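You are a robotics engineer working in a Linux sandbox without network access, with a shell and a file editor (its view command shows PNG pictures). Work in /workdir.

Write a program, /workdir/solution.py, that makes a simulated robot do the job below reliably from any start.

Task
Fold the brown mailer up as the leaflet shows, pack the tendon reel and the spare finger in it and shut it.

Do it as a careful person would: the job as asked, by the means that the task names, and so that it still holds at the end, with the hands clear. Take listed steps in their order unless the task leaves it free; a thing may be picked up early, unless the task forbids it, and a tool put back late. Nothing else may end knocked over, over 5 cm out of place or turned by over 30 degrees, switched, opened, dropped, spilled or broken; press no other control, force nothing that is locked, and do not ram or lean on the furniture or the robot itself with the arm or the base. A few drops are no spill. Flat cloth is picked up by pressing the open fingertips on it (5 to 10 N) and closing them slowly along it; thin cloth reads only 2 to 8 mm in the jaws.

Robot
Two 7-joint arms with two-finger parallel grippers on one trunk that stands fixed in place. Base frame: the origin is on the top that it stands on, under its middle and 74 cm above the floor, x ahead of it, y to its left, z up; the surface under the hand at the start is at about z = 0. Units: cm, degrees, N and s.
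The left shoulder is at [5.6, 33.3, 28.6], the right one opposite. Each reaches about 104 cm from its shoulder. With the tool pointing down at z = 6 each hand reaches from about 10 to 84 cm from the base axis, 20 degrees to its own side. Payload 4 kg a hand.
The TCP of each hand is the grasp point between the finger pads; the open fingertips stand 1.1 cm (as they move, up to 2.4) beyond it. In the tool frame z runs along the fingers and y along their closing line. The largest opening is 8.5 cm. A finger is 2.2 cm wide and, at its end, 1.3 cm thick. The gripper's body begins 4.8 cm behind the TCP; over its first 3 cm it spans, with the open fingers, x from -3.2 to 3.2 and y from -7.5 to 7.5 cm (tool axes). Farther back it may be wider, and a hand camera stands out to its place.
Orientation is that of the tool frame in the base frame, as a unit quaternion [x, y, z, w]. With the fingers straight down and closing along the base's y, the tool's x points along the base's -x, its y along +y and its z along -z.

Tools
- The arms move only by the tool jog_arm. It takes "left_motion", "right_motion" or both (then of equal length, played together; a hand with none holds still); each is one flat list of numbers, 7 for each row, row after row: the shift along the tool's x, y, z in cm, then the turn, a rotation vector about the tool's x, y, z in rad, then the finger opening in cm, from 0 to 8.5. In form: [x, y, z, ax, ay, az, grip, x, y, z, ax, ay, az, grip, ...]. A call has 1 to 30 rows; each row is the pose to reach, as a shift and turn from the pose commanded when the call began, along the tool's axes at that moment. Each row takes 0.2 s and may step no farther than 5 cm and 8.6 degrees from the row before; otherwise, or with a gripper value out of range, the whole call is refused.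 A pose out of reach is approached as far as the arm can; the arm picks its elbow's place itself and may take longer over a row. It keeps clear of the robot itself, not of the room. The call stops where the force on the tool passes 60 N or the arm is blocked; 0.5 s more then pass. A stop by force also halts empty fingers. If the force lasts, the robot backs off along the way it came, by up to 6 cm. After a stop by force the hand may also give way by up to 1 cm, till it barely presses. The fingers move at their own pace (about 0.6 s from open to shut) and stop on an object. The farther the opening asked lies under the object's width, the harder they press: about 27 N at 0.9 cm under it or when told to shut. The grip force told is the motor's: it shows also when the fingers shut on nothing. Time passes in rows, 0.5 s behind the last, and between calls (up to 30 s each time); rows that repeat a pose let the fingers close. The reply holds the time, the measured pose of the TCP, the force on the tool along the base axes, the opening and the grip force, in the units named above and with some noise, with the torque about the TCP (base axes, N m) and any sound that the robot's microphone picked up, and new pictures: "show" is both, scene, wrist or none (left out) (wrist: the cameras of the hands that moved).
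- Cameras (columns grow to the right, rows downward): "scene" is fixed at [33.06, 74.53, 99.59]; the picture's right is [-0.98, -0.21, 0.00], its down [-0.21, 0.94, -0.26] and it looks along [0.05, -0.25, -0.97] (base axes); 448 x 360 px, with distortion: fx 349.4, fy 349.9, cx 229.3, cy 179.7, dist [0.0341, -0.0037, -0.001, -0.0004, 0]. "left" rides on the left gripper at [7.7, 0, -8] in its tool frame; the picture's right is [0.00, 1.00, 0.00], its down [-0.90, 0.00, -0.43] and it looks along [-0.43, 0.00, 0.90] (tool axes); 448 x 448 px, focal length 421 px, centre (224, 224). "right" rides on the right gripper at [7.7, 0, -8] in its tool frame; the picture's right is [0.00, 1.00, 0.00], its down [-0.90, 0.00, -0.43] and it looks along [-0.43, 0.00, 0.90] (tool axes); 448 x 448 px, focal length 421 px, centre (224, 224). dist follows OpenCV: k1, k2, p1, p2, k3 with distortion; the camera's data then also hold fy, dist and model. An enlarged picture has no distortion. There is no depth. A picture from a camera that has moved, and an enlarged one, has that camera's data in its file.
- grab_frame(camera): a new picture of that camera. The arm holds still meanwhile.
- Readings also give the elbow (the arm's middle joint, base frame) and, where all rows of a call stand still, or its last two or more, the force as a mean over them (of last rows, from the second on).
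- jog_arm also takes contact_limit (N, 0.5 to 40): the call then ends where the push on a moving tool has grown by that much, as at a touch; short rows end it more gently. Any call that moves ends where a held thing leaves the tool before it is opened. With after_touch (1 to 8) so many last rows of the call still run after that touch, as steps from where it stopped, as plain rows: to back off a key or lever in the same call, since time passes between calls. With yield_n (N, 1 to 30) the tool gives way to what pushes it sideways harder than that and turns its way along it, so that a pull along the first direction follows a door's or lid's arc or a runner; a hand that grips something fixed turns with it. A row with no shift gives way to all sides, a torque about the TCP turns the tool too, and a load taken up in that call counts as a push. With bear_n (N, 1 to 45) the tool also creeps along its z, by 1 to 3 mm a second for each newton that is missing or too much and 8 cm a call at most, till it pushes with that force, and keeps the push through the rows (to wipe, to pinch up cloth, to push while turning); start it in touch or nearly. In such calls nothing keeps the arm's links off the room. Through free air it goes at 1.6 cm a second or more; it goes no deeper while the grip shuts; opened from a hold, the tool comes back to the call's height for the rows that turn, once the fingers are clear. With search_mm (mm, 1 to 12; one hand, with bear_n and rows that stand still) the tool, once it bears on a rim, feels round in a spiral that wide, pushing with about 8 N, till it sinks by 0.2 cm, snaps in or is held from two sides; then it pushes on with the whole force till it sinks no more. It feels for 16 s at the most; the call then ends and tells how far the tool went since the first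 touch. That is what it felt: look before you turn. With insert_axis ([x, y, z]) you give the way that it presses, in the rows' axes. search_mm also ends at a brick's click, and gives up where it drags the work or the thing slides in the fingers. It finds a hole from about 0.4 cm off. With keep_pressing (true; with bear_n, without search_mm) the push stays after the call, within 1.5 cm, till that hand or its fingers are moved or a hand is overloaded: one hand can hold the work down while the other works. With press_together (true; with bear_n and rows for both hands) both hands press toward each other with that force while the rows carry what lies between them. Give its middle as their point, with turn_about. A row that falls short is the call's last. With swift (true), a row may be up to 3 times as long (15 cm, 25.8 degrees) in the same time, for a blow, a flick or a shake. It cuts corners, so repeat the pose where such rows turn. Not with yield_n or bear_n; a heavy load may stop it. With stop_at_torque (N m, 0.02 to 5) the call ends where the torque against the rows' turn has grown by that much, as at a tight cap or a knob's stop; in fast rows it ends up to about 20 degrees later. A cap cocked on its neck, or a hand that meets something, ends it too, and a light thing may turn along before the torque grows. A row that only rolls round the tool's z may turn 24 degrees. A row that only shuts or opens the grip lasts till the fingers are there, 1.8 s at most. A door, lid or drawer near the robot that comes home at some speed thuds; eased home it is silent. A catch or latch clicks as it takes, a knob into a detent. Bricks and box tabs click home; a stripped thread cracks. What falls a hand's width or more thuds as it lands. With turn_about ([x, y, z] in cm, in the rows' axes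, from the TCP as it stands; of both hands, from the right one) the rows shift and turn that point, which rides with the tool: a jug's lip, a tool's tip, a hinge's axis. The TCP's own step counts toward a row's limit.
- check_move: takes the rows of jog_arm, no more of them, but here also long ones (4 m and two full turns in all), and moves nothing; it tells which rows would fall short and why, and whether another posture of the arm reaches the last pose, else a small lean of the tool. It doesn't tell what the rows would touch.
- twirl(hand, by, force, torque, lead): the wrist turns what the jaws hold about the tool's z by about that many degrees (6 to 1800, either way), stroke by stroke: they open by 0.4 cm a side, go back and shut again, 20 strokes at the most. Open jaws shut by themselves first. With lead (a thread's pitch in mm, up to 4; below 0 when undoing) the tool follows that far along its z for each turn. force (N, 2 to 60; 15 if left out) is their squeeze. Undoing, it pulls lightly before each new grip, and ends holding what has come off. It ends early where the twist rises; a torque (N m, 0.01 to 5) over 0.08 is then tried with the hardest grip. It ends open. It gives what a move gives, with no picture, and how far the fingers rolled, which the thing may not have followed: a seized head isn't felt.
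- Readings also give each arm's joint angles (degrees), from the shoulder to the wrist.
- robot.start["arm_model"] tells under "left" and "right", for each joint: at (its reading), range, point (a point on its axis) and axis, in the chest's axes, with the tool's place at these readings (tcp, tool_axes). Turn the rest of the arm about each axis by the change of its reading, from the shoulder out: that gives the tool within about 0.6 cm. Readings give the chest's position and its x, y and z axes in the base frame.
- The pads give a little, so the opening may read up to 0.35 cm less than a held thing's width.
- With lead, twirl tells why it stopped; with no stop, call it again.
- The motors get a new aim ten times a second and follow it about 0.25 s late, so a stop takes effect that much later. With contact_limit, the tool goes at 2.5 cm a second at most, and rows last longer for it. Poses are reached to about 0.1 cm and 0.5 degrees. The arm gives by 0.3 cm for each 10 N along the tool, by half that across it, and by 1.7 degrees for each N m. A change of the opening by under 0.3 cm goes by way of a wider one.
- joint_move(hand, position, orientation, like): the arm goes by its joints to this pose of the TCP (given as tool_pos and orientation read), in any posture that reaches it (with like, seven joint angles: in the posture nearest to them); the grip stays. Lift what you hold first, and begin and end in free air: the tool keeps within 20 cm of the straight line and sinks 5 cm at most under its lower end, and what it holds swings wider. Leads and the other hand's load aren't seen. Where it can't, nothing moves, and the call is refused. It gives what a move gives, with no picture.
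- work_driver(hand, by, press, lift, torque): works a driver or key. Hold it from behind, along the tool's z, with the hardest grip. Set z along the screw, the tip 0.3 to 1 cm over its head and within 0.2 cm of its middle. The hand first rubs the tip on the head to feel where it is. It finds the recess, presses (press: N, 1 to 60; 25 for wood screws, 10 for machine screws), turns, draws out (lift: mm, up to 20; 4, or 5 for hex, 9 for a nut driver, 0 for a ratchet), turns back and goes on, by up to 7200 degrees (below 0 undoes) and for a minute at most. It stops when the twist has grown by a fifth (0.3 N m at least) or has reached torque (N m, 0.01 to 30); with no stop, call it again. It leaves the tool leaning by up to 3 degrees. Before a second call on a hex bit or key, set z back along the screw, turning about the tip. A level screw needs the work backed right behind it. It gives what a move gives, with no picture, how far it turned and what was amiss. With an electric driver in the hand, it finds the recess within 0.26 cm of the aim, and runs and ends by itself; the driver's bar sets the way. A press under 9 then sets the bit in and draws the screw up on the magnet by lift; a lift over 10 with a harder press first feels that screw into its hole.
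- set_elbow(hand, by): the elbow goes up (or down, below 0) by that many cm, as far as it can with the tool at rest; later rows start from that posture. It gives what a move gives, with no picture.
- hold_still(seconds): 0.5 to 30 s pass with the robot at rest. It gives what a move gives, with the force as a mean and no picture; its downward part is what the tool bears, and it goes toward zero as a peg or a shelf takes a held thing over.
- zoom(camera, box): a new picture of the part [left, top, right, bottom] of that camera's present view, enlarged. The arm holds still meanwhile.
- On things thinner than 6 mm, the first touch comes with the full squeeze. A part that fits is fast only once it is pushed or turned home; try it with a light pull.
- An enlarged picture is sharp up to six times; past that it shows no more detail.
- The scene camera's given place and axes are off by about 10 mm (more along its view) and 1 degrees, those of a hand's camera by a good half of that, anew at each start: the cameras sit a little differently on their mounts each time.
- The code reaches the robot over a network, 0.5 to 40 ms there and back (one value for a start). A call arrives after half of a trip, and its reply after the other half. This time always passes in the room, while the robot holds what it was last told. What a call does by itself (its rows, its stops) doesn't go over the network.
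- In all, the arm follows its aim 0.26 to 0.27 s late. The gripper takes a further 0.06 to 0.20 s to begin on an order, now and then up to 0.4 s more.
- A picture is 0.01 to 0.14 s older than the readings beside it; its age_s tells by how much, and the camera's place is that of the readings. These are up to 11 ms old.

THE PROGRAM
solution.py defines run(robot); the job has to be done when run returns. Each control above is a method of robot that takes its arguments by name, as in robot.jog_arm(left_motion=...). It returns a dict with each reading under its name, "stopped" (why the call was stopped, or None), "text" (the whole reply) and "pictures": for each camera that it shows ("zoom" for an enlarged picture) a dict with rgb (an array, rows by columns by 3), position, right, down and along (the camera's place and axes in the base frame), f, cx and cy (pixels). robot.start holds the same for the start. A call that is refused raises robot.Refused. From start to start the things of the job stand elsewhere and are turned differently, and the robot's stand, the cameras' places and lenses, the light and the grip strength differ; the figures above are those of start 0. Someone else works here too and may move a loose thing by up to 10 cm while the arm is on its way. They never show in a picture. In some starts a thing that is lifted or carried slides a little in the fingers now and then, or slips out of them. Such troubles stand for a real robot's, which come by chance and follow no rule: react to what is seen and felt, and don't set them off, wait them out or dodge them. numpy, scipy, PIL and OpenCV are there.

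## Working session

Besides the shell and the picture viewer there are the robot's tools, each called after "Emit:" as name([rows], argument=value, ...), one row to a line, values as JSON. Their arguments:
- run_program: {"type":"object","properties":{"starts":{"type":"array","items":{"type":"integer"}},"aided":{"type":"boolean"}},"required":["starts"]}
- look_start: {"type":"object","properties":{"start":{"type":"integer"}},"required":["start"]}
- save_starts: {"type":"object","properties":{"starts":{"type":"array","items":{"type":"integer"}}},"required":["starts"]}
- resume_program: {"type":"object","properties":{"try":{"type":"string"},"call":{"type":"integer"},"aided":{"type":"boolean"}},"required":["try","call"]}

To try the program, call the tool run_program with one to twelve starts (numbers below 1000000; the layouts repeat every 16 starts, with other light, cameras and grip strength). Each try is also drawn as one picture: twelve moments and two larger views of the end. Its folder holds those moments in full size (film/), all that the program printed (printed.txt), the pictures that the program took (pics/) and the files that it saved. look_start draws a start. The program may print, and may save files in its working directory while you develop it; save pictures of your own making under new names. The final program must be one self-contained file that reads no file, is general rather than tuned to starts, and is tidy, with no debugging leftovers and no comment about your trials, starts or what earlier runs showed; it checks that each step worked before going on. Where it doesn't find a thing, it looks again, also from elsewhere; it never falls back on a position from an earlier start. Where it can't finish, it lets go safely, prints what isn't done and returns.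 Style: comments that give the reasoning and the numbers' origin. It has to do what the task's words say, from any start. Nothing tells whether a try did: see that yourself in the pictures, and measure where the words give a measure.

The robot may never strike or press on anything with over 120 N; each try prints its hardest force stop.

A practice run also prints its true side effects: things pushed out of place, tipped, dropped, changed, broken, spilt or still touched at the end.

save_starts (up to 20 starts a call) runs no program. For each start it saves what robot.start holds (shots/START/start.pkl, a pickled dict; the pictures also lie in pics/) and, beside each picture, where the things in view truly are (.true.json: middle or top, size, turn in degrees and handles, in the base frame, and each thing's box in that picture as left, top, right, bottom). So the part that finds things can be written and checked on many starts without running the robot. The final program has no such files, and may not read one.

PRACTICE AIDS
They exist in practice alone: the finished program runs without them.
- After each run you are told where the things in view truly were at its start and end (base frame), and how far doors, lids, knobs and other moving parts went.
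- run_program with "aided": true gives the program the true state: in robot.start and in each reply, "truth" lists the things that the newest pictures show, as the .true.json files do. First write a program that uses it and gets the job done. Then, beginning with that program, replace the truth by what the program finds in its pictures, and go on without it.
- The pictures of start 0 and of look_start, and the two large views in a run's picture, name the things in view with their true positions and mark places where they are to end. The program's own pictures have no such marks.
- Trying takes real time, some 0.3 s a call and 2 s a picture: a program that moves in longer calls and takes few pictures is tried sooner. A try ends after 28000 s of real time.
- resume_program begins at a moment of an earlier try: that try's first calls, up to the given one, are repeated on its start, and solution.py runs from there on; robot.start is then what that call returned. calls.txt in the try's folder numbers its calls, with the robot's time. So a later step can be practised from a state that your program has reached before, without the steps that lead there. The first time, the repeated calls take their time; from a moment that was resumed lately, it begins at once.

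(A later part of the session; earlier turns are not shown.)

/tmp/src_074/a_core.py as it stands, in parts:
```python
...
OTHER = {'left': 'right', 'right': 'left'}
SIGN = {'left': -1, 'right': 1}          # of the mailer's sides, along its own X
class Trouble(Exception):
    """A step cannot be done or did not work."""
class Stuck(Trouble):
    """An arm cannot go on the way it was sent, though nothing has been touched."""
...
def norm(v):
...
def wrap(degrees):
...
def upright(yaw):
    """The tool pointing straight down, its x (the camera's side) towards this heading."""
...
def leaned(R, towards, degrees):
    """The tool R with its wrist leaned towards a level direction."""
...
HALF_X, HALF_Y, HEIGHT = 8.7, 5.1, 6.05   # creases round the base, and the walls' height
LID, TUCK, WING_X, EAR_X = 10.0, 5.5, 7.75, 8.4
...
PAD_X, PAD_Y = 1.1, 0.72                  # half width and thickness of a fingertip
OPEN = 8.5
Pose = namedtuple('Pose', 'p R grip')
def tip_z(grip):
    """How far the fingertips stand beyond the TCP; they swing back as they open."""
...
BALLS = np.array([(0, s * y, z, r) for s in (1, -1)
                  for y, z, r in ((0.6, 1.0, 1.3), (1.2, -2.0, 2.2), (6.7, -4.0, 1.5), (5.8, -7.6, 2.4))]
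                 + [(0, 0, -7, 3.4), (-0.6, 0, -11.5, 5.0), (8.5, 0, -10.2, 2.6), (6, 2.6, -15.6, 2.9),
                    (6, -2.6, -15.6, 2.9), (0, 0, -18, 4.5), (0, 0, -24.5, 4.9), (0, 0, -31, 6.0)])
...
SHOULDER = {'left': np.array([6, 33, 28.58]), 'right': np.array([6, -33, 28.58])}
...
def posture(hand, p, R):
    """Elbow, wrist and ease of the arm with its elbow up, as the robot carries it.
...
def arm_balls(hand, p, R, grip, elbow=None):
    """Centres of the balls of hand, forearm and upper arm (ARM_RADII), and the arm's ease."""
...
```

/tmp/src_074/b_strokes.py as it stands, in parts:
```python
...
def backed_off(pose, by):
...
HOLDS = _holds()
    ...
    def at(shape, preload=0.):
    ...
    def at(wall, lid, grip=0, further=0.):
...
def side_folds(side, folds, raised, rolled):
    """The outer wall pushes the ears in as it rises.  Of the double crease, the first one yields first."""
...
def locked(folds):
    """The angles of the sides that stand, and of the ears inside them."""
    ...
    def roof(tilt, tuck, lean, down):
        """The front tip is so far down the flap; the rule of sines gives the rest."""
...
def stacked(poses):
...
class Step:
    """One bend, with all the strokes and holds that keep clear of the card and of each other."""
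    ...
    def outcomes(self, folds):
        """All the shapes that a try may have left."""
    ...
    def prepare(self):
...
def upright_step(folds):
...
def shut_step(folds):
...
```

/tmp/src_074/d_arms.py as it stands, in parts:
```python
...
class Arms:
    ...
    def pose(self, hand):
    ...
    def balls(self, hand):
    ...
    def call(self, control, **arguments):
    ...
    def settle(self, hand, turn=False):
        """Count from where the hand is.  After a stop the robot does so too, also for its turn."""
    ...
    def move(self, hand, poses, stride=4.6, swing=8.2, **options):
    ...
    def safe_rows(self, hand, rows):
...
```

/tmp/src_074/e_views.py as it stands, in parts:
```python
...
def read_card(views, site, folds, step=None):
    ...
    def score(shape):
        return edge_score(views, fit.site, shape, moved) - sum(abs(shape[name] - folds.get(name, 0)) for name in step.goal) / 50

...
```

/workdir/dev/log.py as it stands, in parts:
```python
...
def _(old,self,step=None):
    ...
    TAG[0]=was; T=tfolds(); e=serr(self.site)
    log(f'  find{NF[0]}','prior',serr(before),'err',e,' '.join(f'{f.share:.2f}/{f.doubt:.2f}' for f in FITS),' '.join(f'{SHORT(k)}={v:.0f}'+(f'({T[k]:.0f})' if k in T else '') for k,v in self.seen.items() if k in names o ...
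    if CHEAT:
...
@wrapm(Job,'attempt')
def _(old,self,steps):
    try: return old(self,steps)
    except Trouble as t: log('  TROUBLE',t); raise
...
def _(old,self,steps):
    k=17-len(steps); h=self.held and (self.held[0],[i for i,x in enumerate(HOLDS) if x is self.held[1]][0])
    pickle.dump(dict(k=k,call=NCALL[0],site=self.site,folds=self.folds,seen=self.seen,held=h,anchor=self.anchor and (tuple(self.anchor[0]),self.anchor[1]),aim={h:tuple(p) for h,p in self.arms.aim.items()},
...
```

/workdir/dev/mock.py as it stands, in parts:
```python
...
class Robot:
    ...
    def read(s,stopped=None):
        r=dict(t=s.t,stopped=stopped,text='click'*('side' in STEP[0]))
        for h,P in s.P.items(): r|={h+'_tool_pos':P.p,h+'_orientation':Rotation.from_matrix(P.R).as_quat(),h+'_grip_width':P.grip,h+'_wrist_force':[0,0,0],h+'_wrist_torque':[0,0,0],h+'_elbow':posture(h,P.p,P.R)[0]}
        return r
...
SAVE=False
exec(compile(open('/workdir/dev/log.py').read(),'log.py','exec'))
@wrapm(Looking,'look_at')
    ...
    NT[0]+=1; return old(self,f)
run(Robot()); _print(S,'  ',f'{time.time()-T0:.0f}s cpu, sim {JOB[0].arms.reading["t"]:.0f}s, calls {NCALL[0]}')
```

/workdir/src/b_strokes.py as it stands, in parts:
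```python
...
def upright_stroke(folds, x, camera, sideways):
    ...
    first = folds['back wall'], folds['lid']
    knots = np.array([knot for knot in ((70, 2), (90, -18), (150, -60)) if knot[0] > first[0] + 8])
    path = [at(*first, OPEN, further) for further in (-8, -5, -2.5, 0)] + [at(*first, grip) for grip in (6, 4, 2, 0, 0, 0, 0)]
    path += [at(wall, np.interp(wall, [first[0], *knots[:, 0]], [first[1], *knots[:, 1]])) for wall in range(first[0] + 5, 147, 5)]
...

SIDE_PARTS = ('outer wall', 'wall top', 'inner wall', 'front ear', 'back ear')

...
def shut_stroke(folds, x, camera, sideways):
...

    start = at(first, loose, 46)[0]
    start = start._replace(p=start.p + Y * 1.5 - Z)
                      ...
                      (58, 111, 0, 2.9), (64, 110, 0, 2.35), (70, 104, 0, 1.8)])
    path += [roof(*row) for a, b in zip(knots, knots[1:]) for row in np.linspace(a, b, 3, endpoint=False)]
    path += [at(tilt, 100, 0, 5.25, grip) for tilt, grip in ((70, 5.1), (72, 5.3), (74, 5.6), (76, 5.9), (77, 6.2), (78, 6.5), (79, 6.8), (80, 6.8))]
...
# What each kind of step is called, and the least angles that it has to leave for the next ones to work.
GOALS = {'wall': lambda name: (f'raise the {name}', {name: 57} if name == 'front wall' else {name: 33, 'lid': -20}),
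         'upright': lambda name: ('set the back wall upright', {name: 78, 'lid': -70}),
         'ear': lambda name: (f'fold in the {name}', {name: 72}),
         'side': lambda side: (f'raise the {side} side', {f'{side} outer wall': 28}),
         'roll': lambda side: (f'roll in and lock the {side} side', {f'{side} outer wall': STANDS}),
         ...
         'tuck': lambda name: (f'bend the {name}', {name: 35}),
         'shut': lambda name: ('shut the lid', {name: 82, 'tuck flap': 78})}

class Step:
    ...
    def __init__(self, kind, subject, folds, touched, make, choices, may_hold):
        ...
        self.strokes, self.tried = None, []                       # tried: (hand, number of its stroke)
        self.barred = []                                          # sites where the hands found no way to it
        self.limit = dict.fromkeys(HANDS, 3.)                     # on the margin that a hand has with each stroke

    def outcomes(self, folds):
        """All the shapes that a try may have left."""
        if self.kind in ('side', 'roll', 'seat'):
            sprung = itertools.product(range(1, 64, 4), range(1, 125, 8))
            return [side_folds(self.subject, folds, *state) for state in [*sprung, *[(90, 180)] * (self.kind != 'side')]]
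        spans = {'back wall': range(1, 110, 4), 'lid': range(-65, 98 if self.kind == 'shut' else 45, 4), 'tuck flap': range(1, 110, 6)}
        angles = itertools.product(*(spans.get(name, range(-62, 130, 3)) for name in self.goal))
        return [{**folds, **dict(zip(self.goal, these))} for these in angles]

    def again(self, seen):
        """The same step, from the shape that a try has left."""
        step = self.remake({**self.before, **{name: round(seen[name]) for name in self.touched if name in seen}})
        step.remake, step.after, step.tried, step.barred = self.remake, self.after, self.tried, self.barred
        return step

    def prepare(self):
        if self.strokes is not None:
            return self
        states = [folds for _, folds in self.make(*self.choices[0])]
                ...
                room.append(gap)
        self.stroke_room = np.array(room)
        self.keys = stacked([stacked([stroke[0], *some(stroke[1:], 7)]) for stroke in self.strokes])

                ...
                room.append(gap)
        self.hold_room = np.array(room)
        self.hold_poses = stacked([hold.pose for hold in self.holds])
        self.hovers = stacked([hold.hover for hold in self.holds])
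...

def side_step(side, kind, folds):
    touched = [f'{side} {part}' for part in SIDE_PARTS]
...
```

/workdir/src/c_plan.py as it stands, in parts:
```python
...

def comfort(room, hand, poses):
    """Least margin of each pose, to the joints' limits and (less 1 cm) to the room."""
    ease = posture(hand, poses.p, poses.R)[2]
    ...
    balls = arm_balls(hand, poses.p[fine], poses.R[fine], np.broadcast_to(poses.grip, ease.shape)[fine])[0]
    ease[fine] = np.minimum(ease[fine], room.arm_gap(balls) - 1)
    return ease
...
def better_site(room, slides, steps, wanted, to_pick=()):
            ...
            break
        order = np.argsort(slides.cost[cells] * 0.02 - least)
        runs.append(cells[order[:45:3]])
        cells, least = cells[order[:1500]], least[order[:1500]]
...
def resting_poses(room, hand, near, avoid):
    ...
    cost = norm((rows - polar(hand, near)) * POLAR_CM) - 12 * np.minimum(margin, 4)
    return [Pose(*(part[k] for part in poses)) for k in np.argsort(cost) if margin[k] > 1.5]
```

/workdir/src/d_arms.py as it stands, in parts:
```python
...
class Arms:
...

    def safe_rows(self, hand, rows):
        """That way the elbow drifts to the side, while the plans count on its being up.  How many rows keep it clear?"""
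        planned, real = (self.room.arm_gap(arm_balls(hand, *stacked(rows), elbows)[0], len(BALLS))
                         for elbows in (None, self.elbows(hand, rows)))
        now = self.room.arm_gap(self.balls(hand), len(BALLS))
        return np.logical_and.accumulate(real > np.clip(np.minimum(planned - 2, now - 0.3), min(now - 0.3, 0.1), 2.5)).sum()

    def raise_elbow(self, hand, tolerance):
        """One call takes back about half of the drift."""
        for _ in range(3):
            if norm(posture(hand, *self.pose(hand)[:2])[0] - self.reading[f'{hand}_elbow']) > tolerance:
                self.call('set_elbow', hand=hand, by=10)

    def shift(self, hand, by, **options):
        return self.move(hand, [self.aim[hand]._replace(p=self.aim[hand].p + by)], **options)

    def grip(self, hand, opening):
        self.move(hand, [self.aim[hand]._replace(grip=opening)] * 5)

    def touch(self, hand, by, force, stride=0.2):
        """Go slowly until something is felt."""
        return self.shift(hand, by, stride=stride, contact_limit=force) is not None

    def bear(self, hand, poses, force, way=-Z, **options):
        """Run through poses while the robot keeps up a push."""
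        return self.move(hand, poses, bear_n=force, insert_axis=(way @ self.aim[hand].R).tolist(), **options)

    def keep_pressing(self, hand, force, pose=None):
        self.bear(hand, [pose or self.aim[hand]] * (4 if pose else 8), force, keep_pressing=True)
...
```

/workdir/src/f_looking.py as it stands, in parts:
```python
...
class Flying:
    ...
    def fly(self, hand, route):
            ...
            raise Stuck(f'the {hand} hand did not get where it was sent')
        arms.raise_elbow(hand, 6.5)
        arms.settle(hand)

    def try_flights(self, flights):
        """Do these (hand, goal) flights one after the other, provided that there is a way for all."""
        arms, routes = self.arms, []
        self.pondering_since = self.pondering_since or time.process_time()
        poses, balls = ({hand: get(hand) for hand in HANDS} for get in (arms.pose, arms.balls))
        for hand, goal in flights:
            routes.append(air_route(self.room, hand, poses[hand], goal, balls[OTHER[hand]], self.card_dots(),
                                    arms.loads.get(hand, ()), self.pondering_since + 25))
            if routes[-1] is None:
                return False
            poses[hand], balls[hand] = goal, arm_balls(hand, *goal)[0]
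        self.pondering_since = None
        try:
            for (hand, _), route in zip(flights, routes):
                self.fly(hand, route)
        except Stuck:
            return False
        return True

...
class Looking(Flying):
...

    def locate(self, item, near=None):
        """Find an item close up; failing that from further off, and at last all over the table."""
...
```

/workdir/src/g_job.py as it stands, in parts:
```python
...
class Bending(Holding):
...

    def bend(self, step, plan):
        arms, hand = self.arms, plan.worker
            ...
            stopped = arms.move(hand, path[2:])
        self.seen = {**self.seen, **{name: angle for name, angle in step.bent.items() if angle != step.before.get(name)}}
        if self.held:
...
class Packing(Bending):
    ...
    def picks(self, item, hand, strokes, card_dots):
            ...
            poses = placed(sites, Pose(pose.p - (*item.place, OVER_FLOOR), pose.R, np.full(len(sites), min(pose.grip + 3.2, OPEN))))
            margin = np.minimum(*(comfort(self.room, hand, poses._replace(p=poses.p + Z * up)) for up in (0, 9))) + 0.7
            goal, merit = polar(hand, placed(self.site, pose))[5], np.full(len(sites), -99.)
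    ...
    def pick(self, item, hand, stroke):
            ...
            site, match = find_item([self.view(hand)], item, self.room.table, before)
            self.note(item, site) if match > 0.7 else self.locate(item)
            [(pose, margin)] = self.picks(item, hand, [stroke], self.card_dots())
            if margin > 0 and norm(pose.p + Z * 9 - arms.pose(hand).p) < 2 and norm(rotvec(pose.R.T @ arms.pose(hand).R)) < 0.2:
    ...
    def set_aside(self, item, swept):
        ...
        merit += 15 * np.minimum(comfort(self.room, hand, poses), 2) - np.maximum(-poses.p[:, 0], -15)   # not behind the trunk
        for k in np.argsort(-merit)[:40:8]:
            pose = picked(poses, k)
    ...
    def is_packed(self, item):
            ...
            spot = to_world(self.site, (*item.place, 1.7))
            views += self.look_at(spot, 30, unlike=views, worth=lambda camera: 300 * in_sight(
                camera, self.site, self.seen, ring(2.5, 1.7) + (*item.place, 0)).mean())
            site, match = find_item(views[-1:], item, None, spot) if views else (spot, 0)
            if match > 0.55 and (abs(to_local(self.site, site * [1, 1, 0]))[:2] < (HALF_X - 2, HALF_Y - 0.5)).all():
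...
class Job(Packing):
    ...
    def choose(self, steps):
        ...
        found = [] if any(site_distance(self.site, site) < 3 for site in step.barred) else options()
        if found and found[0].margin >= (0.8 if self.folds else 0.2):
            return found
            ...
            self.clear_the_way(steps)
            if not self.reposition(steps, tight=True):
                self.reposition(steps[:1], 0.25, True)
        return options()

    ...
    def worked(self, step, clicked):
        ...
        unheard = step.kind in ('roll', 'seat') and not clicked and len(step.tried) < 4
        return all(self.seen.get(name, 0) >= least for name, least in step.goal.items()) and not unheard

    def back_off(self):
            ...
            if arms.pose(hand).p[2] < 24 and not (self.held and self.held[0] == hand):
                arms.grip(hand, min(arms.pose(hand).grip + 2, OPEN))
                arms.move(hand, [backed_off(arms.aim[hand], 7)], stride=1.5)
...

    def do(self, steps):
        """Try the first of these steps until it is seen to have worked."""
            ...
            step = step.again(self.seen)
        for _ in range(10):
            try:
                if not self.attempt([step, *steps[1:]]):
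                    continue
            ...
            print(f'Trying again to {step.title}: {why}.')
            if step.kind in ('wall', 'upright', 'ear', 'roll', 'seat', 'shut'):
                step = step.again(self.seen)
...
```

```bash
cd /workdir; cat > /tmp/e2.py <<'E'
exec(open('/workdir/dev/ed.py').read())
B,C,D,F,G=('src/'+n+'.py' for n in('b_strokes','c_plan','d_arms','f_looking','g_job'))
# --- upright from a low wall
sub(B,"""    knots = np.array([knot for knot in ((70, 2), (90, -18), (150, -60)) if knot[0] > first[0] + 8])
""","""    knots = [(60, first[1] + 14), (78, 2)] if first[0] < 48 else [(70, 2)]     # a low wall is drawn up first
    knots = np.array([knot for knot in (*knots, (90, -18), (150, -60)) if knot[0] > first[0] + 8])
""")
# --- square
sub(B,"""SIDE_PARTS = ('outer wall',""","""def square_stroke(folds, side, camera, lean):
    \"\"\"Press a folded back ear down on the base.  That sets its wall square, which folding the ears has laid back.\"\"\"
    R = leaned(upright(camera), -Y * 0.6 + X * SIGN[side] * 0.8, lean)
    tip = np.array([EAR_X * SIGN[side], HALF_Y - 2.1, HEIGHT + 0.15 + PAD_X * np.sin(np.radians(lean))])
    return [(Pose(tip + Z * height - R[:, 2] * tip_z(0), R, 0), folds) for height in (4, 1, 0, 1, 4)]


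SIDE_PARTS = ('outer wall',""")
sub(B,"""def side_step(side, kind, folds):""","""def square_step(folds):
    choices = itertools.product(SIGN, range(0, 360, 45), (0, 12, 24))
    return Step('square', 'back wall', folds, [f'{side} back ear' for side in SIGN],
                lambda *choice: square_stroke(folds, *choice), choices, lambda hold: hold.kind == 'pinch')


def side_step(side, kind, folds):""")
sub(B,"""{name: 57} if name == 'front wall' else {name: 33, 'lid': -20}),""","""{name: 57} if name == 'front wall' else {name: 8, 'lid': -20}),""")
sub(B,"""         'side': lambda side""","""         'square': lambda name: (f'set the {name} square', {name: SQUARE}),
         'side': lambda side""")
sub(B,"""{name: 82, 'tuck flap': 78})}""","""{name: 82, 'tuck flap': 0})}
SQUARE = 84                               # a back wall that leans further holds its ears too high for a side's tab to reach its slot""")
sub(B,"""        self.barred = [] ""","""        self.stroked = False                                      # whether this try got as far as its stroke
        self.barred = [] """)
cut(B,"    def outcomes(self, folds):","    def again(self","""    def outcomes(self, folds):
        \"\"\"All the shapes that a try may have left.\"\"\"
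        if not self.stroked and self.kind != 'wall':
            return [folds]
        if self.kind in ('side', 'roll', 'seat'):
            sprung = itertools.product(range(1, 64, 4), range(1, 125, 8))
            return [side_folds(self.subject, folds, *state) for state in [*sprung, *[(90, 180)] * (self.kind != 'side')]]
        spans = {'back wall': range(1, 110, 4), 'lid': range(-65, 98 if self.kind == 'shut' else 45, 4), 'tuck flap': range(1, 110, 6)}
        angles = itertools.product(*(spans.get(name, range(-62, 130, 3)) for name in self.goal))
        shapes = [{**folds, **dict(zip(self.goal, these))} for these in angles]
        return [shape for shape in shapes if self.stroked or all(0 < shape[name] < folds.get(name, 0) + 20 for name in self.goal)]

    def is_done(self, seen):
        \"\"\"The back wall and the lid share their bend; together they must be steep enough for the jaws to take the lid.\"\"\"
        return (all(seen.get(name, 0) >= least for name, least in self.goal.items())
                and (self.kind != 'wall' or sum(seen.get(name, 0) for name in self.goal) >= 38))

""")
sub(B,"""        self.stroke_room = np.array(room)
""","""        if not room:
            self.strokes = None
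            raise Trouble('no stroke keeps clear of the card as it stands')
        self.stroke_room = np.array(room)
""")
sub(B,"""        self.hold_room = np.array(room)
""","""        if not room:
            self.strokes = None
            raise Trouble('no hold keeps clear of the card as it stands')
        self.hold_room = np.array(room)
""")
# --- shut
cut(B,"    start = at(first, loose, 46)[0]","    path += [roof(*row) for a, b","""    knots = np.array([(24, loose, 32, 3.6), (32, 62, 18, 3.6), (39, 76, 8, 3.6), (45, 90, 0, 3.6), (49, 104, 0, 3.6),
                      (52, 121, 0, 3.4), (58, 120, 0, 2.9), (64, 113, 0, 2.35), (70, 104, 0, 1.8)])
    if first < 22:
        start = at(first, loose, 46)[0]
        start = start._replace(p=start.p + Y * 1.5 - Z)
        path = [(backed_off(start, 7), folds), (start, folds)]
        path += [at(tilt, loose, np.interp(tilt, [first, 22], [46, 38])) for tilt in range(first, 22, 7)]
        path += [at(22, loose, 38, grip=grip) for grip in (7, 5.5, 4.7, 4.7)]
    else:
        # Half shut already, the lid would give before the flap.  Sliding up the flap, the front tip holds it back.
        tilt = min(first - 3, 52)
        knots[:6] = np.linspace((tilt, loose, np.interp(tilt, [24, 45], [32, 0]), 4.2), knots[5], 6)
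        start = roof(*knots[0])[0]
        path = [(backed_off(start, by), folds) for by in (7, 2)]
""")
# --- planning
sub(C,'''def comfort(room, hand, poses):
    """Least margin of each pose, to the joints' limits and (less 1 cm) to the room."""''','''def comfort(room, hand, poses, spare=1.):
    """Least margin of each pose, to the joints' limits and (less some cm to spare) to the room."""''')
sub(C,"room.arm_gap(balls) - 1)","room.arm_gap(balls) - spare)")
sub(C,"""        order = np.argsort(slides.cost[cells] * 0.02 - least)
""","""        inland = np.minimum(room.table.depth(slides.sites[cells] * [1, 1, 0]), 10)   # a slip should leave it on the table
        order = np.argsort(slides.cost[cells] * 0.02 - least - 0.08 * inland)
""")
sub(C,"for k in np.argsort(cost) if margin[k] > 1.5]","for k in np.argsort(cost) if margin[k] > np.clip(margin.max() - 0.2, 0.3, 1.5)]")
sub(G,"poses._replace(p=poses.p + Z * up)) for up in (0, 9))) + 0.7","poses._replace(p=poses.p + Z * up), 0) for up in (0, 9))) + 0.7")
sub(G,"""        for k in np.argsort(-merit)[:40:8]:""","""        merit += np.minimum(norm((sites - SHOULDER[OTHER[hand]])[:, :2]), 30)      # nor under the other arm
        for k in np.argsort(-merit)[:40:8]:""")
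sub(G,"found[0].margin >= (0.8 if self.folds else 0.2):","found[0].margin >= 0.8:")
sub(G,"""            if not self.reposition(steps, tight=True):
                self.reposition(steps[:1], 0.25, True)
""","""            if not (self.reposition(steps, tight=True) or self.reposition(steps[:1], 0.25, True)) and step.kind == 'pack':
                self.set_aside(step.subject, self.card_dots())    # to where it is easier to pick up
""")
# --- elbow drift and wind-up
cut(D,"    def safe_rows(","    def raise_elbow",'''    def safe_rows(self, hand, rows):
        """That way the elbow drifts to the side, while the plans count on its being up.

        How many of the rows keep it clear of the room, and within a hand's length of up?
        """
        poses, elbows = stacked(rows), self.elbows(hand, rows)
        planned, real = (self.room.arm_gap(arm_balls(hand, *poses, these)[0], len(BALLS)) for these in (None, elbows))
        now = self.room.arm_gap(self.balls(hand), len(BALLS))
        near = norm(elbows - posture(hand, poses.p, poses.R)[0]) < max(self.drift(hand) + 4, 14)
        near[:3] = True
        return np.logical_and.accumulate(near & (real > np.clip(np.minimum(planned - 2, now - 0.3), min(now - 0.3, 0.1), 2.5))).sum()

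    def drift(self, hand):
        return norm(posture(hand, *self.pose(hand)[:2])[0] - self.reading[f'{hand}_elbow'])

    def is_wound_up(self, hand):
        """Joints 1 and 3 can get half a turn round together.  The arm looks the same, but they are next to their ends."""
        return abs(self.reading[f'{hand}_joint angles'][2]) > 100

    def unwind(self, hand):
        """With the upper arm upright the two joints are in line, and turn back without moving anything else."""
        angles = list(self.reading[f'{hand}_joint angles'])
        if abs(angles[1]) < 12:
            self.call('joint_move', hand=hand, position=self.reading[f'{hand}_tool_pos'],
                      orientation=self.reading[f'{hand}_orientation'], like=[float(wrap(angles[0] - angles[2])), 0, 0, *angles[3:]])
            self.settle(hand, True)

''')
sub(D,"if norm(posture(hand, *self.pose(hand)[:2])[0] - self.reading[f'{hand}_elbow']) > tolerance:","if self.drift(hand) > tolerance:")
sub(F,"""        arms.raise_elbow(hand, 6.5)
        arms.settle(hand)
""","""        arms.raise_elbow(hand, 6.5)
        arms.settle(hand)
        if arms.is_wound_up(hand):
            raise Stuck(f'the {hand} shoulder is wound up')

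    def unwind(self, hand):
        \"\"\"The upper arm is upright when the tool points down 31 cm from the column and 34 cm high.\"\"\"
        arms, row = self.arms, polar(hand, self.arms.pose(hand))
        for turn in (0, -15, 15, -35, 35):
            goal = picked(from_polar(hand, [[row[0] + turn, 31, 34, 0, 0, np.clip(row[5], -130, 130)]], arms.aim[hand].grip), 0)
            route = comfort(self.room, hand, stacked([goal]))[0] > 1 and self.route(hand, arms.pose(hand), goal, arms.balls(OTHER[hand]))
            if route:
                with contextlib.suppress(Stuck):
                    self.fly(hand, route)
                return arms.unwind(hand)

    def route(self, hand, start, goal, other_balls):
        self.pondering_since = self.pondering_since or time.process_time()
        return air_route(self.room, hand, start, goal, other_balls, self.card_dots(),
                         self.arms.loads.get(hand, ()), self.pondering_since + 25)
""")
sub(F,"""        self.pondering_since = self.pondering_since or time.process_time()
        poses, balls""","""        for hand, _ in flights:
            if arms.is_wound_up(hand):
                self.unwind(hand)
        poses, balls""")
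sub(F,"""            routes.append(air_route(self.room, hand, poses[hand], goal, balls[OTHER[hand]], self.card_dots(),
                                    arms.loads.get(hand, ()), self.pondering_since + 25))
""","""            routes.append(self.route(hand, poses[hand], goal, balls[OTHER[hand]]))
""")
# --- items
cut(F,"    def locate(self, item",None,'''    def look_at_spot(self, spot, distance, unlike=(), radius=5):
        """A picture of a spot where an item may lie, from where the card hides least of it."""
        points = to_local(self.site, spot) * [1, 1, 0] + ring(radius, 1.7)
        return self.look_at(spot, distance, unlike=unlike, worth=lambda camera: 300 * in_sight(camera, self.site, self.seen, points).mean())

    def locate(self, item, near=None, insist=True):
        """Find an item close up; failing that from further off, and at last all over the table."""
        table, near = self.room.table, self.lying[item] if near is None else near
        views, spots = [], level_grid((15, 0), 75, 25).reshape(-1, 3)
        spots = spots[table.depth(spots) > 3]
        spots = [near * [1, 1, 0]] * 2 + list(spots[np.argsort(norm(spots - near * [1, 1, 0]))])
        for spot in [None] + spots[:None if insist else 1]:
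            if spot is not None:
                views += self.look_at_spot(spot, 48, views[-1:], 8)
                near, match = find_item(views[-1:], item, table) if views else (near, 0)
                if match < 0.5:
                    continue
            close = self.look_at_spot(near * [1, 1, 0], 26) or self.look_at_spot(near * [1, 1, 0], 34)
            site, match = find_item(close, item, table, near) if close else (near, 0)
            if match > 0.7:
                return self.note(item, site)
        if insist:
            raise Trouble(f'the {item.name} was not found')
''')
sub(G,"""                self.locate(item)
                if norm""","""                self.locate(item, insist=False)                   # the card itself may hide it
                if norm""")
sub(G,"""            views += self.look_at(spot, 30, unlike=views, worth=lambda camera: 300 * in_sight(
                camera, self.site, self.seen, ring(2.5, 1.7) + (*item.place, 0)).mean())
""","""            views += self.look_at_spot(spot, 30, views, 2.5)
""")
# --- bending
cut(G,"    def bend(self, step, plan):","        self.seen = {**self.seen, **{name: angle for name, angle in step.bent",'''    def roll_side(self, hand, path):
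        """If the tab has not clicked, take the side higher up and drag it down again while the jaws shut."""
        arms, clicks, bottom = self.arms, self.arms.clicks, path[-5]
        again = [(0, 1.1)] * 4 + [(1, 1.1), (2.2, 1.1), (2.2, 1.1)] + [(2.2 - 0.2 * k, max(0.9 - 0.15 * k, 0)) for k in range(12)]
        stopped = arms.move(hand, path[2:-4])
        for _ in range(3):
            if not stopped and arms.clicks == clicks:
                stopped = arms.move(hand, [Pose(bottom.p + Z * up, bottom.R, grip) for up, grip in again])
        return stopped or arms.move(hand, path[-4:])

    def bend(self, step, plan):
        arms, hand = self.arms, plan.worker
        path = [placed(self.site, pose) for pose in plan.stroke]
        if step.kind == 'wall':
            path = self.wall_path(step, hand, path)
        elif step.kind != 'side' and arms.move(hand, [path[1]], contact_limit=5):
            raise Trouble('a finger met the card too early')
        step.stroked = True
        if step.kind == 'wall':
            stopped = arms.move(hand, path)
        elif step.kind == 'side':
            stopped = self.raise_side(step, hand, path)
        elif step.kind == 'roll':
            stopped = self.roll_side(hand, path)
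        elif step.kind in ('square', 'seat'):
            arms.touch(hand, -1.4 * Z, 3)
            arms.bear(hand, [arms.aim[hand]] * 14, 13 if step.kind == 'square' else min(15 + 8 * len(step.tried), 45))
            stopped = arms.move(hand, path[3:], stride=0.5)
        elif step.kind == 'upright':
            # Near 150 degrees the ears come up against the sides; from there on it takes force and time.
            lowest = np.argmin([pose.p[2] for pose in path])
            arms.move(hand, path[2:lowest])
            arms.bear(hand, [arms.aim[hand]] * 60, 35)
            stopped = arms.move(hand, path[lowest:])
        else:
            stopped = arms.move(hand, path[2:])
''')
sub(G,"return all(self.seen.get(name, 0) >= least for name, least in step.goal.items()) and not unheard","return step.is_done(self.seen) and not unheard")
sub(G,"arms.grip(hand, min(arms.pose(hand).grip + 2, OPEN))","arms.grip(hand, min(arms.pose(hand).grip + 3.5, OPEN))")
sub(G,"""    def do(self, steps):""","""    def do(self, steps, tries=10):""")
sub(G,"""        for _ in range(10):
            try:
                if not self.attempt""","""        for _ in range(tries):
            if step.kind == 'roll' and not locked(self.seen) and self.seen['back wall'] < SQUARE:
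                with contextlib.suppress(Trouble):                # it helps, but the side may lock without it
                    self.do([square_step(step.before), step], 1)
            step.stroked = False
            try:
                if not self.attempt""")
sub(G,"""            if step.kind in ('wall', 'upright', 'ear', 'roll', 'seat', 'shut'):""","""            if step.kind in ('wall', 'upright', 'ear', 'roll', 'seat', 'shut'):""")
sub('src/e_views.py',"abs(shape[name] - folds.get(name, 0)) for name in step.goal","abs(shape.get(name, 0) - folds.get(name, 0)) for name in step.goal")
sub('dev/log.py',"    k=17-len(steps);","    if a: log('== square'); return old(self,steps,*a)\n    k=17-len(steps);")
sub('dev/log.py',"""def _(old,self,steps):
    if a:""","""def _(old,self,steps,*a):
    if a:""")
sub('dev/log.py',"if k in names or abs","if k in names or k=='back wall' or abs")
sub('dev/mock.py',"h+'_elbow':posture(h,P.p,P.R)[0]}","h+'_elbow':posture(h,P.p,P.R)[0],h+'_joint angles':[0]*7}")
E
python /tmp/e2.py && ./build && (cd /workdir; for s in 14 12; do (OMP_NUM_THREADS=1 timeout 600 python dev/mock.py $s > /tmp/m$s.txt 2>&1 &) ; done); cat > /tmp/p3.py <<'E'
exec(open('/workdir/dev/st.py').read())
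S=leaflet_steps()
q=square_step(S[8].before).prepare(); print('square',len(q.strokes),len(q.holds),q.stroke_room.round(1),q.apart.max(1))
for f in ({'back wall':91,'lid':50,'tuck flap':60},{'back wall':88,'lid':30,'tuck flap':50},{'back wall':91,'lid':58,'tuck flap':75},{}):
    q=shut_step({**S[16].before,**f}).prepare(); print('shut',f,len(q.strokes),len(q.holds),q.stroke_room.max(),q.apart.max())
for f in ({'back wall':14,'lid':30},{'back wall':8,'lid':30},{'back wall':30,'lid':15},{'back wall':56,'lid':25}):
    q=upright_step({**S[2].before,**f}).prepare(); print('upright',f,len(q.strokes),len(q.holds),q.stroke_room.max(),q.apart.max())
E
python /tmp/p3.py
```

```text
square 38 29 [1.1 1.3 0.8 0.9 0.9 1.1 1.1 1.  0.7 0.8 0.9 1.1 1.3 0.8 0.9 0.9 1.2 1.1 1.  0.7 0.8 0.9 1.1 1.3 0.7 1.1 0.6 0.8 0.9 0.4 1.1 1.3 0.7 1.2 0.6 0.8 0.9 0.4] [ 5.3  6.9  6.   7.   7.9  6.2  7.   7.7  8.5 10.  11.5 10.  11.6  6.   7.   7.9  6.2  7.   7.7  3.7  5.7  7.7 12.  12.6 10.1  6.9  9.4  7.9  8.9  9.8  7.3  9.   5.8  6.9  9.4  7.9  8.9  9.8]
shut {'back wall': 91, 'lid': 50, 'tuck flap': 60} 30 16 0.9390953540802002 9.027203133356696
shut {'back wall': 88, 'lid': 30, 'tuck flap': 50} 30 16 0.9390953540802002 9.027203133356696
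shut {'back wall': 91, 'lid': 58, 'tuck flap': 75} 30 16 0.9390953540802002 9.027203133356696
shut {} 30 6 0.9390953540802002 9.027203133356696
upright {'back wall': 14, 'lid': 30} 18 36 0.5999999999999969 22.689506393115163
upright {'back wall': 8, 'lid': 30} 18 32 0.5999999999999978 22.691150688381892
upright {'back wall': 30, 'lid': 15} 18 34 0.5999999999999973 22.689506393115163
upright {'back wall': 56, 'lid': 25} 18 34 0.5999999999999978 22.54116230988664
```

```bash
cd /workdir; cat > dev/x6.py <<'E'
@wrapm(Looking,'survey')
def _(old,self):
    old(self); a=self.arms; h='left'
    J=lambda t:log(t,np.array(a.reading['left_joint angles']).round(),a.pose(h).p,a.drift(h))
    go=lambda *r:self.travel(h,picked(from_polar(h,[r],OPEN),0))
    log(go(30,31,34,0,0,60)); J('rest')
    j=a.reading['left_joint angles']; d=165-j[2]
    try: r=a.call('joint_move',hand=h,position=a.reading['left_tool_pos'],orientation=a.reading['left_orientation'],like=[j[0]+d,0,165,*j[3:]]); log(r['text'][:300])
    except Trouble as t: log(t)
    a.settle(h,True); J('wound')
    a.move(h,[picked(from_polar(h,[(30,45,28,0,0,60)],OPEN),0)]); J('out'); a.raise_elbow(h,3); J('raised')
    log(go(0,40,28,0,0,0)); J('after')
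@wrapm(Arms,'unwind')
def _(old,self,h):
    log('unwind from',self.reading[f'{h}_joint angles']); old(self,h); log('unwound',self.reading[f'{h}_joint angles'],self.reading['text'][:200])
E
./build LAST=1 SAVE=False dev/x6.py; cat /tmp/m14.txt /tmp/m12.txt
```

```text
(no output)
```

Emit:
run_program(starts=[48], aided=true)

```text
start 48: the program ran to its end; ended at 172 s after 94 calls; force stops 0; side effects: none; picture: runs/075_start48/film.png
truly, at the start (base frame, cm): brown mailer middle [23.5, 43.9, 0.1], turned -108.0 degrees; tendon reel middle [57.8, 48.8, 0.9], turned 62.0 degrees; brown mailer inside top [23.8, 43.8, 0.3], turned -108.0 degrees; spare finger middle [43.0, 64.9, 1.0], turned -116.0 degrees; brown mailer left inner wall middle [29.2, 61.3, 0.1], turned to -0.0 degrees (shut 90.0, open 0.0); brown mailer left wall top middle [28.2, 58.2, 0.1], turned to -0.0 degrees (shut 90.0, open 0.0); brown mailer left front ear middle [19.2, 56.6, 0.1], turned to -0.0 degrees (shut 90.0, open 0.0); brown mailer left outer wall middle [27.2, 55.1, 0.1], turned to -0.0 degrees (shut 90.0, open 0.0); leaflet middle [61.1, 22.2, 13.3], turned -132.0 degrees; brown mailer right lid wing middle [35.7, 29.4, 0.1], turned to 0.0 degrees (shut 90.0, open 0.0); brown mailer left back ear middle [34.4, 51.5, 0.1], turned to 0.0 degrees (shut 90.0, open 0.0); brown mailer right back ear middle [27.7, 31.3, 0.1], turned to 0.0 degrees (shut 90.0, open 0.0); brown mailer front wall middle [15.8, 46.5, 0.1], turned to 0.0 degrees (shut 90.0, open 0.0); brown mailer right inner wall middle [17.7, 26.6, 0.1], turned to -0.0 degrees (shut 90.0, open 0.0); brown mailer right wall top middle [18.7, 29.6, 0.1], turned to -0.0 degrees (shut 90.0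, open 0.0); brown mailer tuck flap middle [46.1, 36.4, 0.1], turned to -0.0 degrees (shut 90.0, open 0.0)
truly, at the end (base frame, cm): brown mailer middle [23.4, 43.8, 0.1], turned -108.0 degrees; tendon reel middle [57.8, 48.8, 0.9], turned 62.0 degrees; brown mailer inside top [23.7, 43.7, 0.3], turned -108.0 degrees; spare finger middle [43.0, 64.9, 1.0], turned -116.0 degrees; brown mailer left front ear middle [20.9, 55.9, 2.8], turned to -1.0 degrees (shut 90.0, open 0.0); brown mailer right back ear middle [27.6, 31.2, 0.1], turned to 0.1 degrees (shut 90.0, open 0.0); brown mailer right lid wing middle [35.6, 29.3, 0.1], turned to 0.1 degrees (shut 90.0, open 0.0); brown mailer front wall middle [17.6, 45.7, 3.0], turned to 71.3 degrees (shut 90.0, open 0.0); brown mailer right wall top middle [18.6, 29.5, 0.1], turned to -0.0 degrees (shut 90.0, open 0.0); brown mailer right inner wall middle [17.6, 26.5, 0.1], turned to -0.0 degrees (shut 90.0, open 0.0); brown mailer right outer wall middle [19.7, 32.7, 0.1], turned to 0.0 degrees (shut 90.0, open 0.0); brown mailer right front ear middle [14.2, 35.6, 2.8], turned to -1.0 degrees (shut 90.0, open 0.0); brown mailer left outer wall middle [27.0, 55.0, 0.1], turned to 0.0 degrees (shut 90.0, open 0.0); brown mailer lid middle [38.7, 38.8, 0.1], turned to 0.0 degrees (shut 90.0, open 0.0); brown mailer back wall middle [31.1, 41.3, 0.1], turned to 0.0 degrees (shut 90.0, open 0.0); brown mailer left wall top middle [28.1, 58.1, 0.1], turned to -0.0 degrees (shut 90.0, open 0.0)
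truly, parts that move: brown mailer left inner wall turns from 90 (shut) to 0 (open) degrees: -0 at the start, -0 to -0 on the way, -0 at the end; brown mailer left wall top turns from 90 (shut) to 0 (open) degrees: -0 at the start, -0 to -0 on the way, -0 at the end; brown mailer left front ear turns from 90 (shut) to 0 (open) degrees: -0 at the start, -1 to -0 on the way, -1 at the end; brown mailer left outer wall turns from 90 (shut) to 0 (open) degrees: -0 at the start, -0 to 0.1 on the way, 0 at the end; brown mailer right lid wing turns from 90 (shut) to 0 (open) degrees: 0 at the start, 0 to 0.1 on the way, 0.1 at the end; brown mailer left back ear turns from 90 (shut) to 0 (open) degrees: 0 at the start, 0 to 0.2 on the way, 0.2 at the end; brown mailer right back ear turns from 90 (shut) to 0 (open) degrees: 0 at the start, 0 to 0.1 on the way, 0.1 at the end; brown mailer front wall turns from 90 (shut) to 0 (open) degrees: 0 at the start, 0 to 88.9 on the way, 71.3 at the end
Giving up: dev stop. Not done: raise the back wall; set the back wall upright; fold in the left back ear; fold
```

```bash
cd /workdir; cut -c1-220 runs/075_start48/log.txt; cat /tmp/m14.txt /tmp/m12.txt; for s in 12 14; do grep  "==\|TROUBLE\|slide\|aside\|Error\|File" /tmp/mock/$s/log.txt | cut -c1-150 | tail -22; done
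```

```text
  69s c46 survey [  23.49   43.84 -108.26] [ 0.1  0.  -0.3] Table(yaw=-134.75, low=array([-86.5, -26.5]), high=array([36., 44.])) [  61.5    22.2  -132.01] [(array([  43.2 ,   64.83, -116.31]), array([ 0. ,  0.2, -0.3]))
  73s c47 True
  73s c47 rest [-16.  -0.  14. 101.   0.  80. -60.] [32.77 48.48 34.07] 0.5592420114828458
  80s c48 t: 80.4
left_tool_pos: [32.74, 48.48, 34.07]
left_orientation: [0.708, 0.707, -0.001, 0.001]
left_wrist_force: [0.0, 0.1, -0.2]
left_wrist_torque: [0.01, 0.0, 0.05]
left_grip_width: 8.55
left_gripper_force: 0.0
left_joint angles: [112.7, 1.3, 147.9, 101.3, -0.8, 79.7, -54.5]
left_elbow: [7.16, 31.26
  80s c48 wound [113.   1. 148. 101.  -1.  80. -54.] [32.74 48.48 34.07] 2.090227783865292
  82s c49 out [123. -23. 145.  87.  14.  74. -70.] [44.85 55.38 28.23] 5.605785153991576
  84s c50 raised [139. -20. 169.  87.   4.  73. -61.] [44.86 55.41 28.16] 1.0879531317764102
  87s c51 unwind from [115.7, 0.5, 150.0, 101.1, -0.1, 79.2, -55.7]
  94s c52 unwound [20.8, -0.7, 50.9, 101.0, 0.8, 79.6, -59.9] t: 94.1
left_tool_pos: [33.2, 48.72, 33.94]
left_orientation: [0.707, 0.707, -0.001, -0.003]
left_wrist_force: [-0.5, -0.1, 0.4]
left_wrist_torque: [-0.03, -0.05, -0.02]
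left_grip_width: 8.55
left_gri
 100s c54 True
 100s c54 after [24. 15. 31. 96. -8. 71.  9.] [46.02 32.84 28.13] 3.833620785292589
 100s c54 == 0 raise the front wall [147s] [  23.5   43.8 -108.3]
 120s c65   glance1 prior [ 0.1  0.  -0.3] fit [-0.3 -0.2  0. ] 0.96/0.19 free 0.96 
 128s c70   hold right base [3.4 3.6 0.7] lean 35 g 6.69
 128s c70   bend left m 0.9 axis [-0.5  0.2  0.9] cam [ 0.  -1.   0.2] tip [  3.2 -12.2   0.5]
 157s c84    stop: stopped in row 5 (right hand): the held thing left the tool; the commanded pose is now the measured one
 172s c93   find2 prior [-0.3  0.2 -0.2] err [ 0.1  0.  -0.1] 0.97/0.05 fw=70(71) 
 172s c93 == 1 raise the back wall [275s] [  23.4   43.7 -108.1]
 172s c93 PRINT Giving up: dev stop. Not done: raise the back wall; set the back wall upright; fold in the left back ear; fold in the left front ear; fold in the right back ear; fold in the right front ear; raise the rig
 172s c93 end [275s, cpu 17] liw=-0 lwt=-0 lfe=-1 low=0 rwing=0 lbe=0 rbe=0 fw=71 riw=-0 rwt=-0 tf=-0 row=0 lid=0 lwing=0 bw=0 rfe=-1
The mailer is folded, packed and shut.
14    268s cpu, sim 951s, calls 413
Giving up: it failed time and again. Not done: raise the back wall; set the back wall upright; fold in the lef
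12    275s cpu, sim 158s, calls 75
  59s c24   set aside spare finger
  94s c39   set aside tendon reel
 115s c52   slide 50.0 [ 17.5  20.1 -76. ] [23.5 47.1 74. ]
 115s c52   TROUBLE no free way to the card
 126s c57   set aside tendon reel
 126s c57   TROUBLE the right hand cannot get at the tendon reel
 130s c59   set aside tendon reel
 130s c59   TROUBLE the right hand cannot get at the tendon reel
 133s c61   set aside tendon reel
 133s c61   TROUBLE the right hand cannot get at the tendon reel
 137s c63   set aside tendon reel
 137s c63   TROUBLE the right hand cannot get at the tendon reel
 140s c65   set aside tendon reel
 140s c65   TROUBLE the right hand cannot get at the tendon reel
 144s c67   set aside tendon reel
 144s c67   TROUBLE the right hand cannot get at the tendon reel
 148s c69   set aside tendon reel
 148s c69   TROUBLE the right hand cannot get at the tendon reel
 151s c71   set aside tendon reel
 151s c71   TROUBLE the right hand cannot get at the tendon reel
 155s c73   set aside tendon reel
 155s c73   TROUBLE the right hand cannot get at the tendon reel
 434s c167   slide 6.0 [ 25.   6. 329.] [ 19.   6. 329.]
 484s c187 == 11 pack the tendon reel [67s] [ 19.   6. 329.]
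 487s c189   slide 7.0 [ 19.   6. 329.] [ 19.   9. 659.]
 487s c189   TROUBLE no free way to the card
 501s c195   slide 7.0 [ 19.   6. 329.] [ 19.   9. 659.]
 525s c206   TROUBLE the right hand cannot get at the tendon reel
 543s c215   TROUBLE no free way to the box
 570s c232   TROUBLE no free way to the box
 587s c244   slide 8.0 [ 19.   9. 299.] [ 19.   3. 639.]
 644s c269 == 12 pack the spare finger [134s] [ 19.   3. 279.]
 644s c269   slide 5.0 [ 19.   3. 279.] [ 19.   3. 299.]
 654s c275   TROUBLE no hand can slide the card any further
 669s c281 PRINT Trying again to pack the spare finger: no hand can slide the card any further.
 669s c281   slide 5.0 [ 19.     2.67 280.67] [ 19.     2.67 300.67]
 700s c298   TROUBLE the right hand cannot get at the spare finger
 728s c308   TROUBLE no free way to the box
 755s c325   TROUBLE no free way to the box
 773s c337   slide 10.0 [ 19.     2.67 300.67] [ 19.    -6.33 310.67]
 824s c362 == 13 bend the left lid wing [263s] [ 19.   -6.3 310.7]
 858s c376 == 14 bend the right lid wing [264s] [ 19.   -6.3 310.7]
 897s c391 == 15 bend the tuck flap [266s] [ 19.   -6.3 310.7]
 916s c398 == 16 shut the lid [266s] [ 19.   -6.3 310.7]
```

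```bash
cd /workdir; python - <<'E'
exec(open('/workdir/dev/ed.py').read())
sub('dev/mock.py',"run(Robot());","""if len(sys.argv)>2:
    D=pickle.load(open(sys.argv[2],'rb')); _ls2=leaflet_steps; leaflet_steps=lambda:_ls2()[D['k']:]
    def _res(j):
        JOB[0]=j; TAG[0]='x'; j.room=j.arms.room=Room(Table(*D['table']),D['leaflet']); j.site,j.folds,j.seen=D['site'],D['folds'],D['seen']
        for i in LOOKS: j.note(i,D['lying'].get(i.name))
        j.packed=[i for i in LOOKS if i not in j.lying]
        j.held=D['held'] and (D['held'][0],HOLDS[D['held'][1]]); j.anchor=D['anchor'] and (Pose(*D['anchor'][0]),D['anchor'][1])
        j.arms.aim={h:Pose(*p) for h,p in D['aim'].items()}; j.arms.robot.P=dict(j.arms.aim); j.arms.reading=j.arms.robot.read()
    Looking.survey=_res
_ar=air_route; NA=[0]
def air_route(room,hand,start,goal,other,dots,load,until):
    t=time.time(); r=_ar(room,hand,start,goal,other,dots,load,until)
    if r is None:
        NA[0]+=1; log(f'      no route {NA[0]}',hand,polar(hand,start).round(),polar(hand,goal).round(),len(load),f'{time.time()-t:.1f}s')
        pickle.dump((tuple(room.table),room.leaflet,{i.name:s for i,s in JOB[0].lying.items()},hand,tuple(start),tuple(goal),other,dots,load),open(f'route{NA[0]}.pkl','wb'))
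    return r
run(Robot());""")
E
cp /tmp/mock/14/state11.pkl /tmp/s14_11.pkl; cp /tmp/mock/12/state1.pkl /tmp/s12_1.pkl
export OMP_NUM_THREADS=1; (timeout 100 python dev/mock.py 14 /tmp/s14_11.pkl &  timeout 100 python dev/mock.py 12 /tmp/s12_1.pkl; wait); for s in 12 14; do grep -v "find\|item" /tmp/mock/$s/log.txt | cut -c1-150 | head -50; done
```

```text
   0s c-1 == 1 raise the back wall [2s] [ 17.5  20.1 -76. ]
   0s c-1   set aside spare finger
   8s c4       no route 1 left [35. 26.  7. -1. 15. 59.] [ -69.   57.   12.  -11.   11. -156.] 5 2.4s
  30s c10   touch True z 4.03 of 3.33 [0. 0. 0.] [0. 0. 0.]
  35s c14   now at [ 26.67 -19.67   4.03]
  35s c14   set aside tendon reel
  51s c22   touch True z 3.11 of 2.41 [0. 0. 0.] [0. 0. 0.]
  56s c26   now at [39.   36.    3.11]
  56s c27   slide 50.0 [ 17.5  20.1 -76. ] [23.5 47.1 74. ]
  56s c27       no route 2 right [150.  30.  34.   0.   0.  90.] [  83.   50.   12.   -0.   -0. -159.] 0 1.8s
  56s c27       no route 3 right [150.  30.  34.   0.   0.  90.] [  83.   50.   12.   -0.   -0. -159.] 0 2.2s
  56s c27   TROUBLE no free way to the card
  67s c32   NOT DONE
  67s c32 PRINT Trying again to raise the back wall: no free way to the card.
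  67s c32   set aside tendon reel
  67s c32       no route 4 right [150.  30.  34.   0.   0.  90.] [ 64.  76.  12.  -4. -14.   9.] 0 1.3s
  67s c32       no route 5 right [150.  30.  34.   0.   0.  90.] [ 64.  76.  12.  -4. -14.   9.] 0 1.5s
  67s c32       no route 6 right [150.  30.  34.   0.   0.  90.] [ 64.  76.  12.  -4. -14.   9.] 0 1.4s
  67s c32       no route 7 right [150.  30.  34.   0.   0.  90.] [ 64.  76.  12.  -4. -14.   9.] 0 1.2s
  67s c32   TROUBLE the right hand cannot get at the tendon reel
  71s c34   NOT DONE
  71s c34 PRINT Trying again to raise the back wall: the right hand cannot get at the tendon reel.
   0s c-1 == 11 pack the tendon reel [1s] [ 19.   6. 329.]
   3s c1   slide 7.0 [ 19.   6. 329.] [ 19.   9. 659.]
   3s c1       no route 1 right [ 83.  30.  32. -27. -27. -83.] [ 30.  54.  34.  -0.  -0. -90.] 0 1.0s
   3s c1       no route 2 right [ 83.  30.  32. -27. -27. -83.] [  6.  38.  34.  -0.  -0. -90.] 0 1.1s
   3s c1       no route 3 right [ 83.  30.  32. -27. -27. -83.] [ 18.  30.  27.  -0.  -0. -90.] 0 1.0s
   3s c1   TROUBLE no free way to the card
  17s c7   NOT DONE
  17s c7 PRINT Trying again to pack the tendon reel: no free way to the card.
  17s c7   slide 7.0 [ 19.   6. 329.] [ 19.   9. 659.]
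  27s c10   glance2 prior [0. 0. 0.] fit [0. 0. 0.] 1.00/0.10 free 1.00 
  30s c12   hold left pinch [ 4.1 -5.1  3.4] lean 15 g 0.23
  41s c18       no route 4 right [ 83.  38.  35. -27. -27.   7.] [ -25.   25.   12.    9.   12. -104.] 0 2.3s
  41s c18       no route 5 right [ 83.  38.  35. -27. -27.   7.] [ -25.   25.   12.    9.   12. -104.] 0 2.0s
  41s c18       no route 6 right [ 83.  38.  35. -27. -27.   7.] [ -25.   25.   12.    9.   12. -104.] 0 2.1s
  41s c18       no route 7 right [ 83.  38.  35. -27. -27.   7.] [ -25.   25.   12.    9.   12. -104.] 0 1.9s
  41s c18   TROUBLE the right hand cannot get at the tendon reel
  45s c21   NOT DONE
  45s c21 PRINT Trying again to pack the tendon reel: the right hand cannot get at the tendon reel.
  45s c21       no route 8 right [ 83.  38.  35. -27. -27.   7.] [-27.  25.  12.   0. -15. 118.] 0 1.7s
  59s c27       no route 9 right [-27.  25.   7.   0. -15. 118.] [ 70.  45.  13.  13.   7. 139.] 5 2.9s
  59s c27       no route 10 right [-27.  25.   7.   0. -15. 118.] [ 70.  45.  13.  13.   7. 139.] 5 2.9s
  59s c27       no route 11 right [-27.  25.   7.   0. -15. 118.] [ 70.  45.  13.  13.   7. 139.] 5 2.8s
  59s c27       no route 12 right [-27.  25.   7.   0. -15. 118.] [ 70.  45.  13.  13.   7. 139.] 5 2.7s
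  59s c27   TROUBLE no free way to the box
  63s c30   touch True z 3.32 of 2.62 [0. 0. 0.] [0. 0. 0.]
  79s c39   NOT DONE
  79s c39 PRINT Trying again to pack the tendon reel: no free way to the box.
  86s c44       no route 13 right [-28.  25.   7.  -0. -15. 118.] [ 70.  45.  13.  13.   7. 139.] 5 2.7s
  86s c44       no route 14 right [-28.  25.   7.  -0. -15. 118.] [ 70.  45.  13.  13.   7. 139.] 5 2.6s
  86s c44       no route 15 right [-28.  25.   7.  -0. -15. 118.] [ 70.  45.  13.  13.   7. 139.] 5 2.5s
  86s c44       no route 16 right [-28.  25.   7.  -0. -15. 118.] [ 70.  45.  13.  13.   7. 139.] 5 2.6s
  86s c44   TROUBLE no free way to the box
  90s c47   touch True z 3.32 of 2.62 [0. 0. 0.] [0. 0. 0.]
 103s c56   NOT DONE
 103s c56 PRINT Trying again to pack the tendon reel: no free way to the box.
 103s c56   slide 8.0 [ 19.   9. 299.] [ 19.   3. 639.]
 111s c58   glance7 prior [0. 0. 0.] fit [0. 0. 0.] 1.00/0.10 free 1.00 
 114s c60   hold right pinch [-4.1 -5.1  3.4] lean 15 g 0.23
 126s c66       no route 17 right [102.  46.  27.  -0.   0.   0.] [ -27.   25.   12.   10.   11. -103.] 0 2.0s
 151s c75   glance9 prior [0. 0. 0.] fit [0. 0. 0.] 1.00/0.10 free 1.00 
 155s c77   touch True z 3.32 of 2.62 [0. 0. 0.] [0. 0. 0.]
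 160s c81 == 12 pack the spare finger [79s] [ 19.   3. 279.]
```

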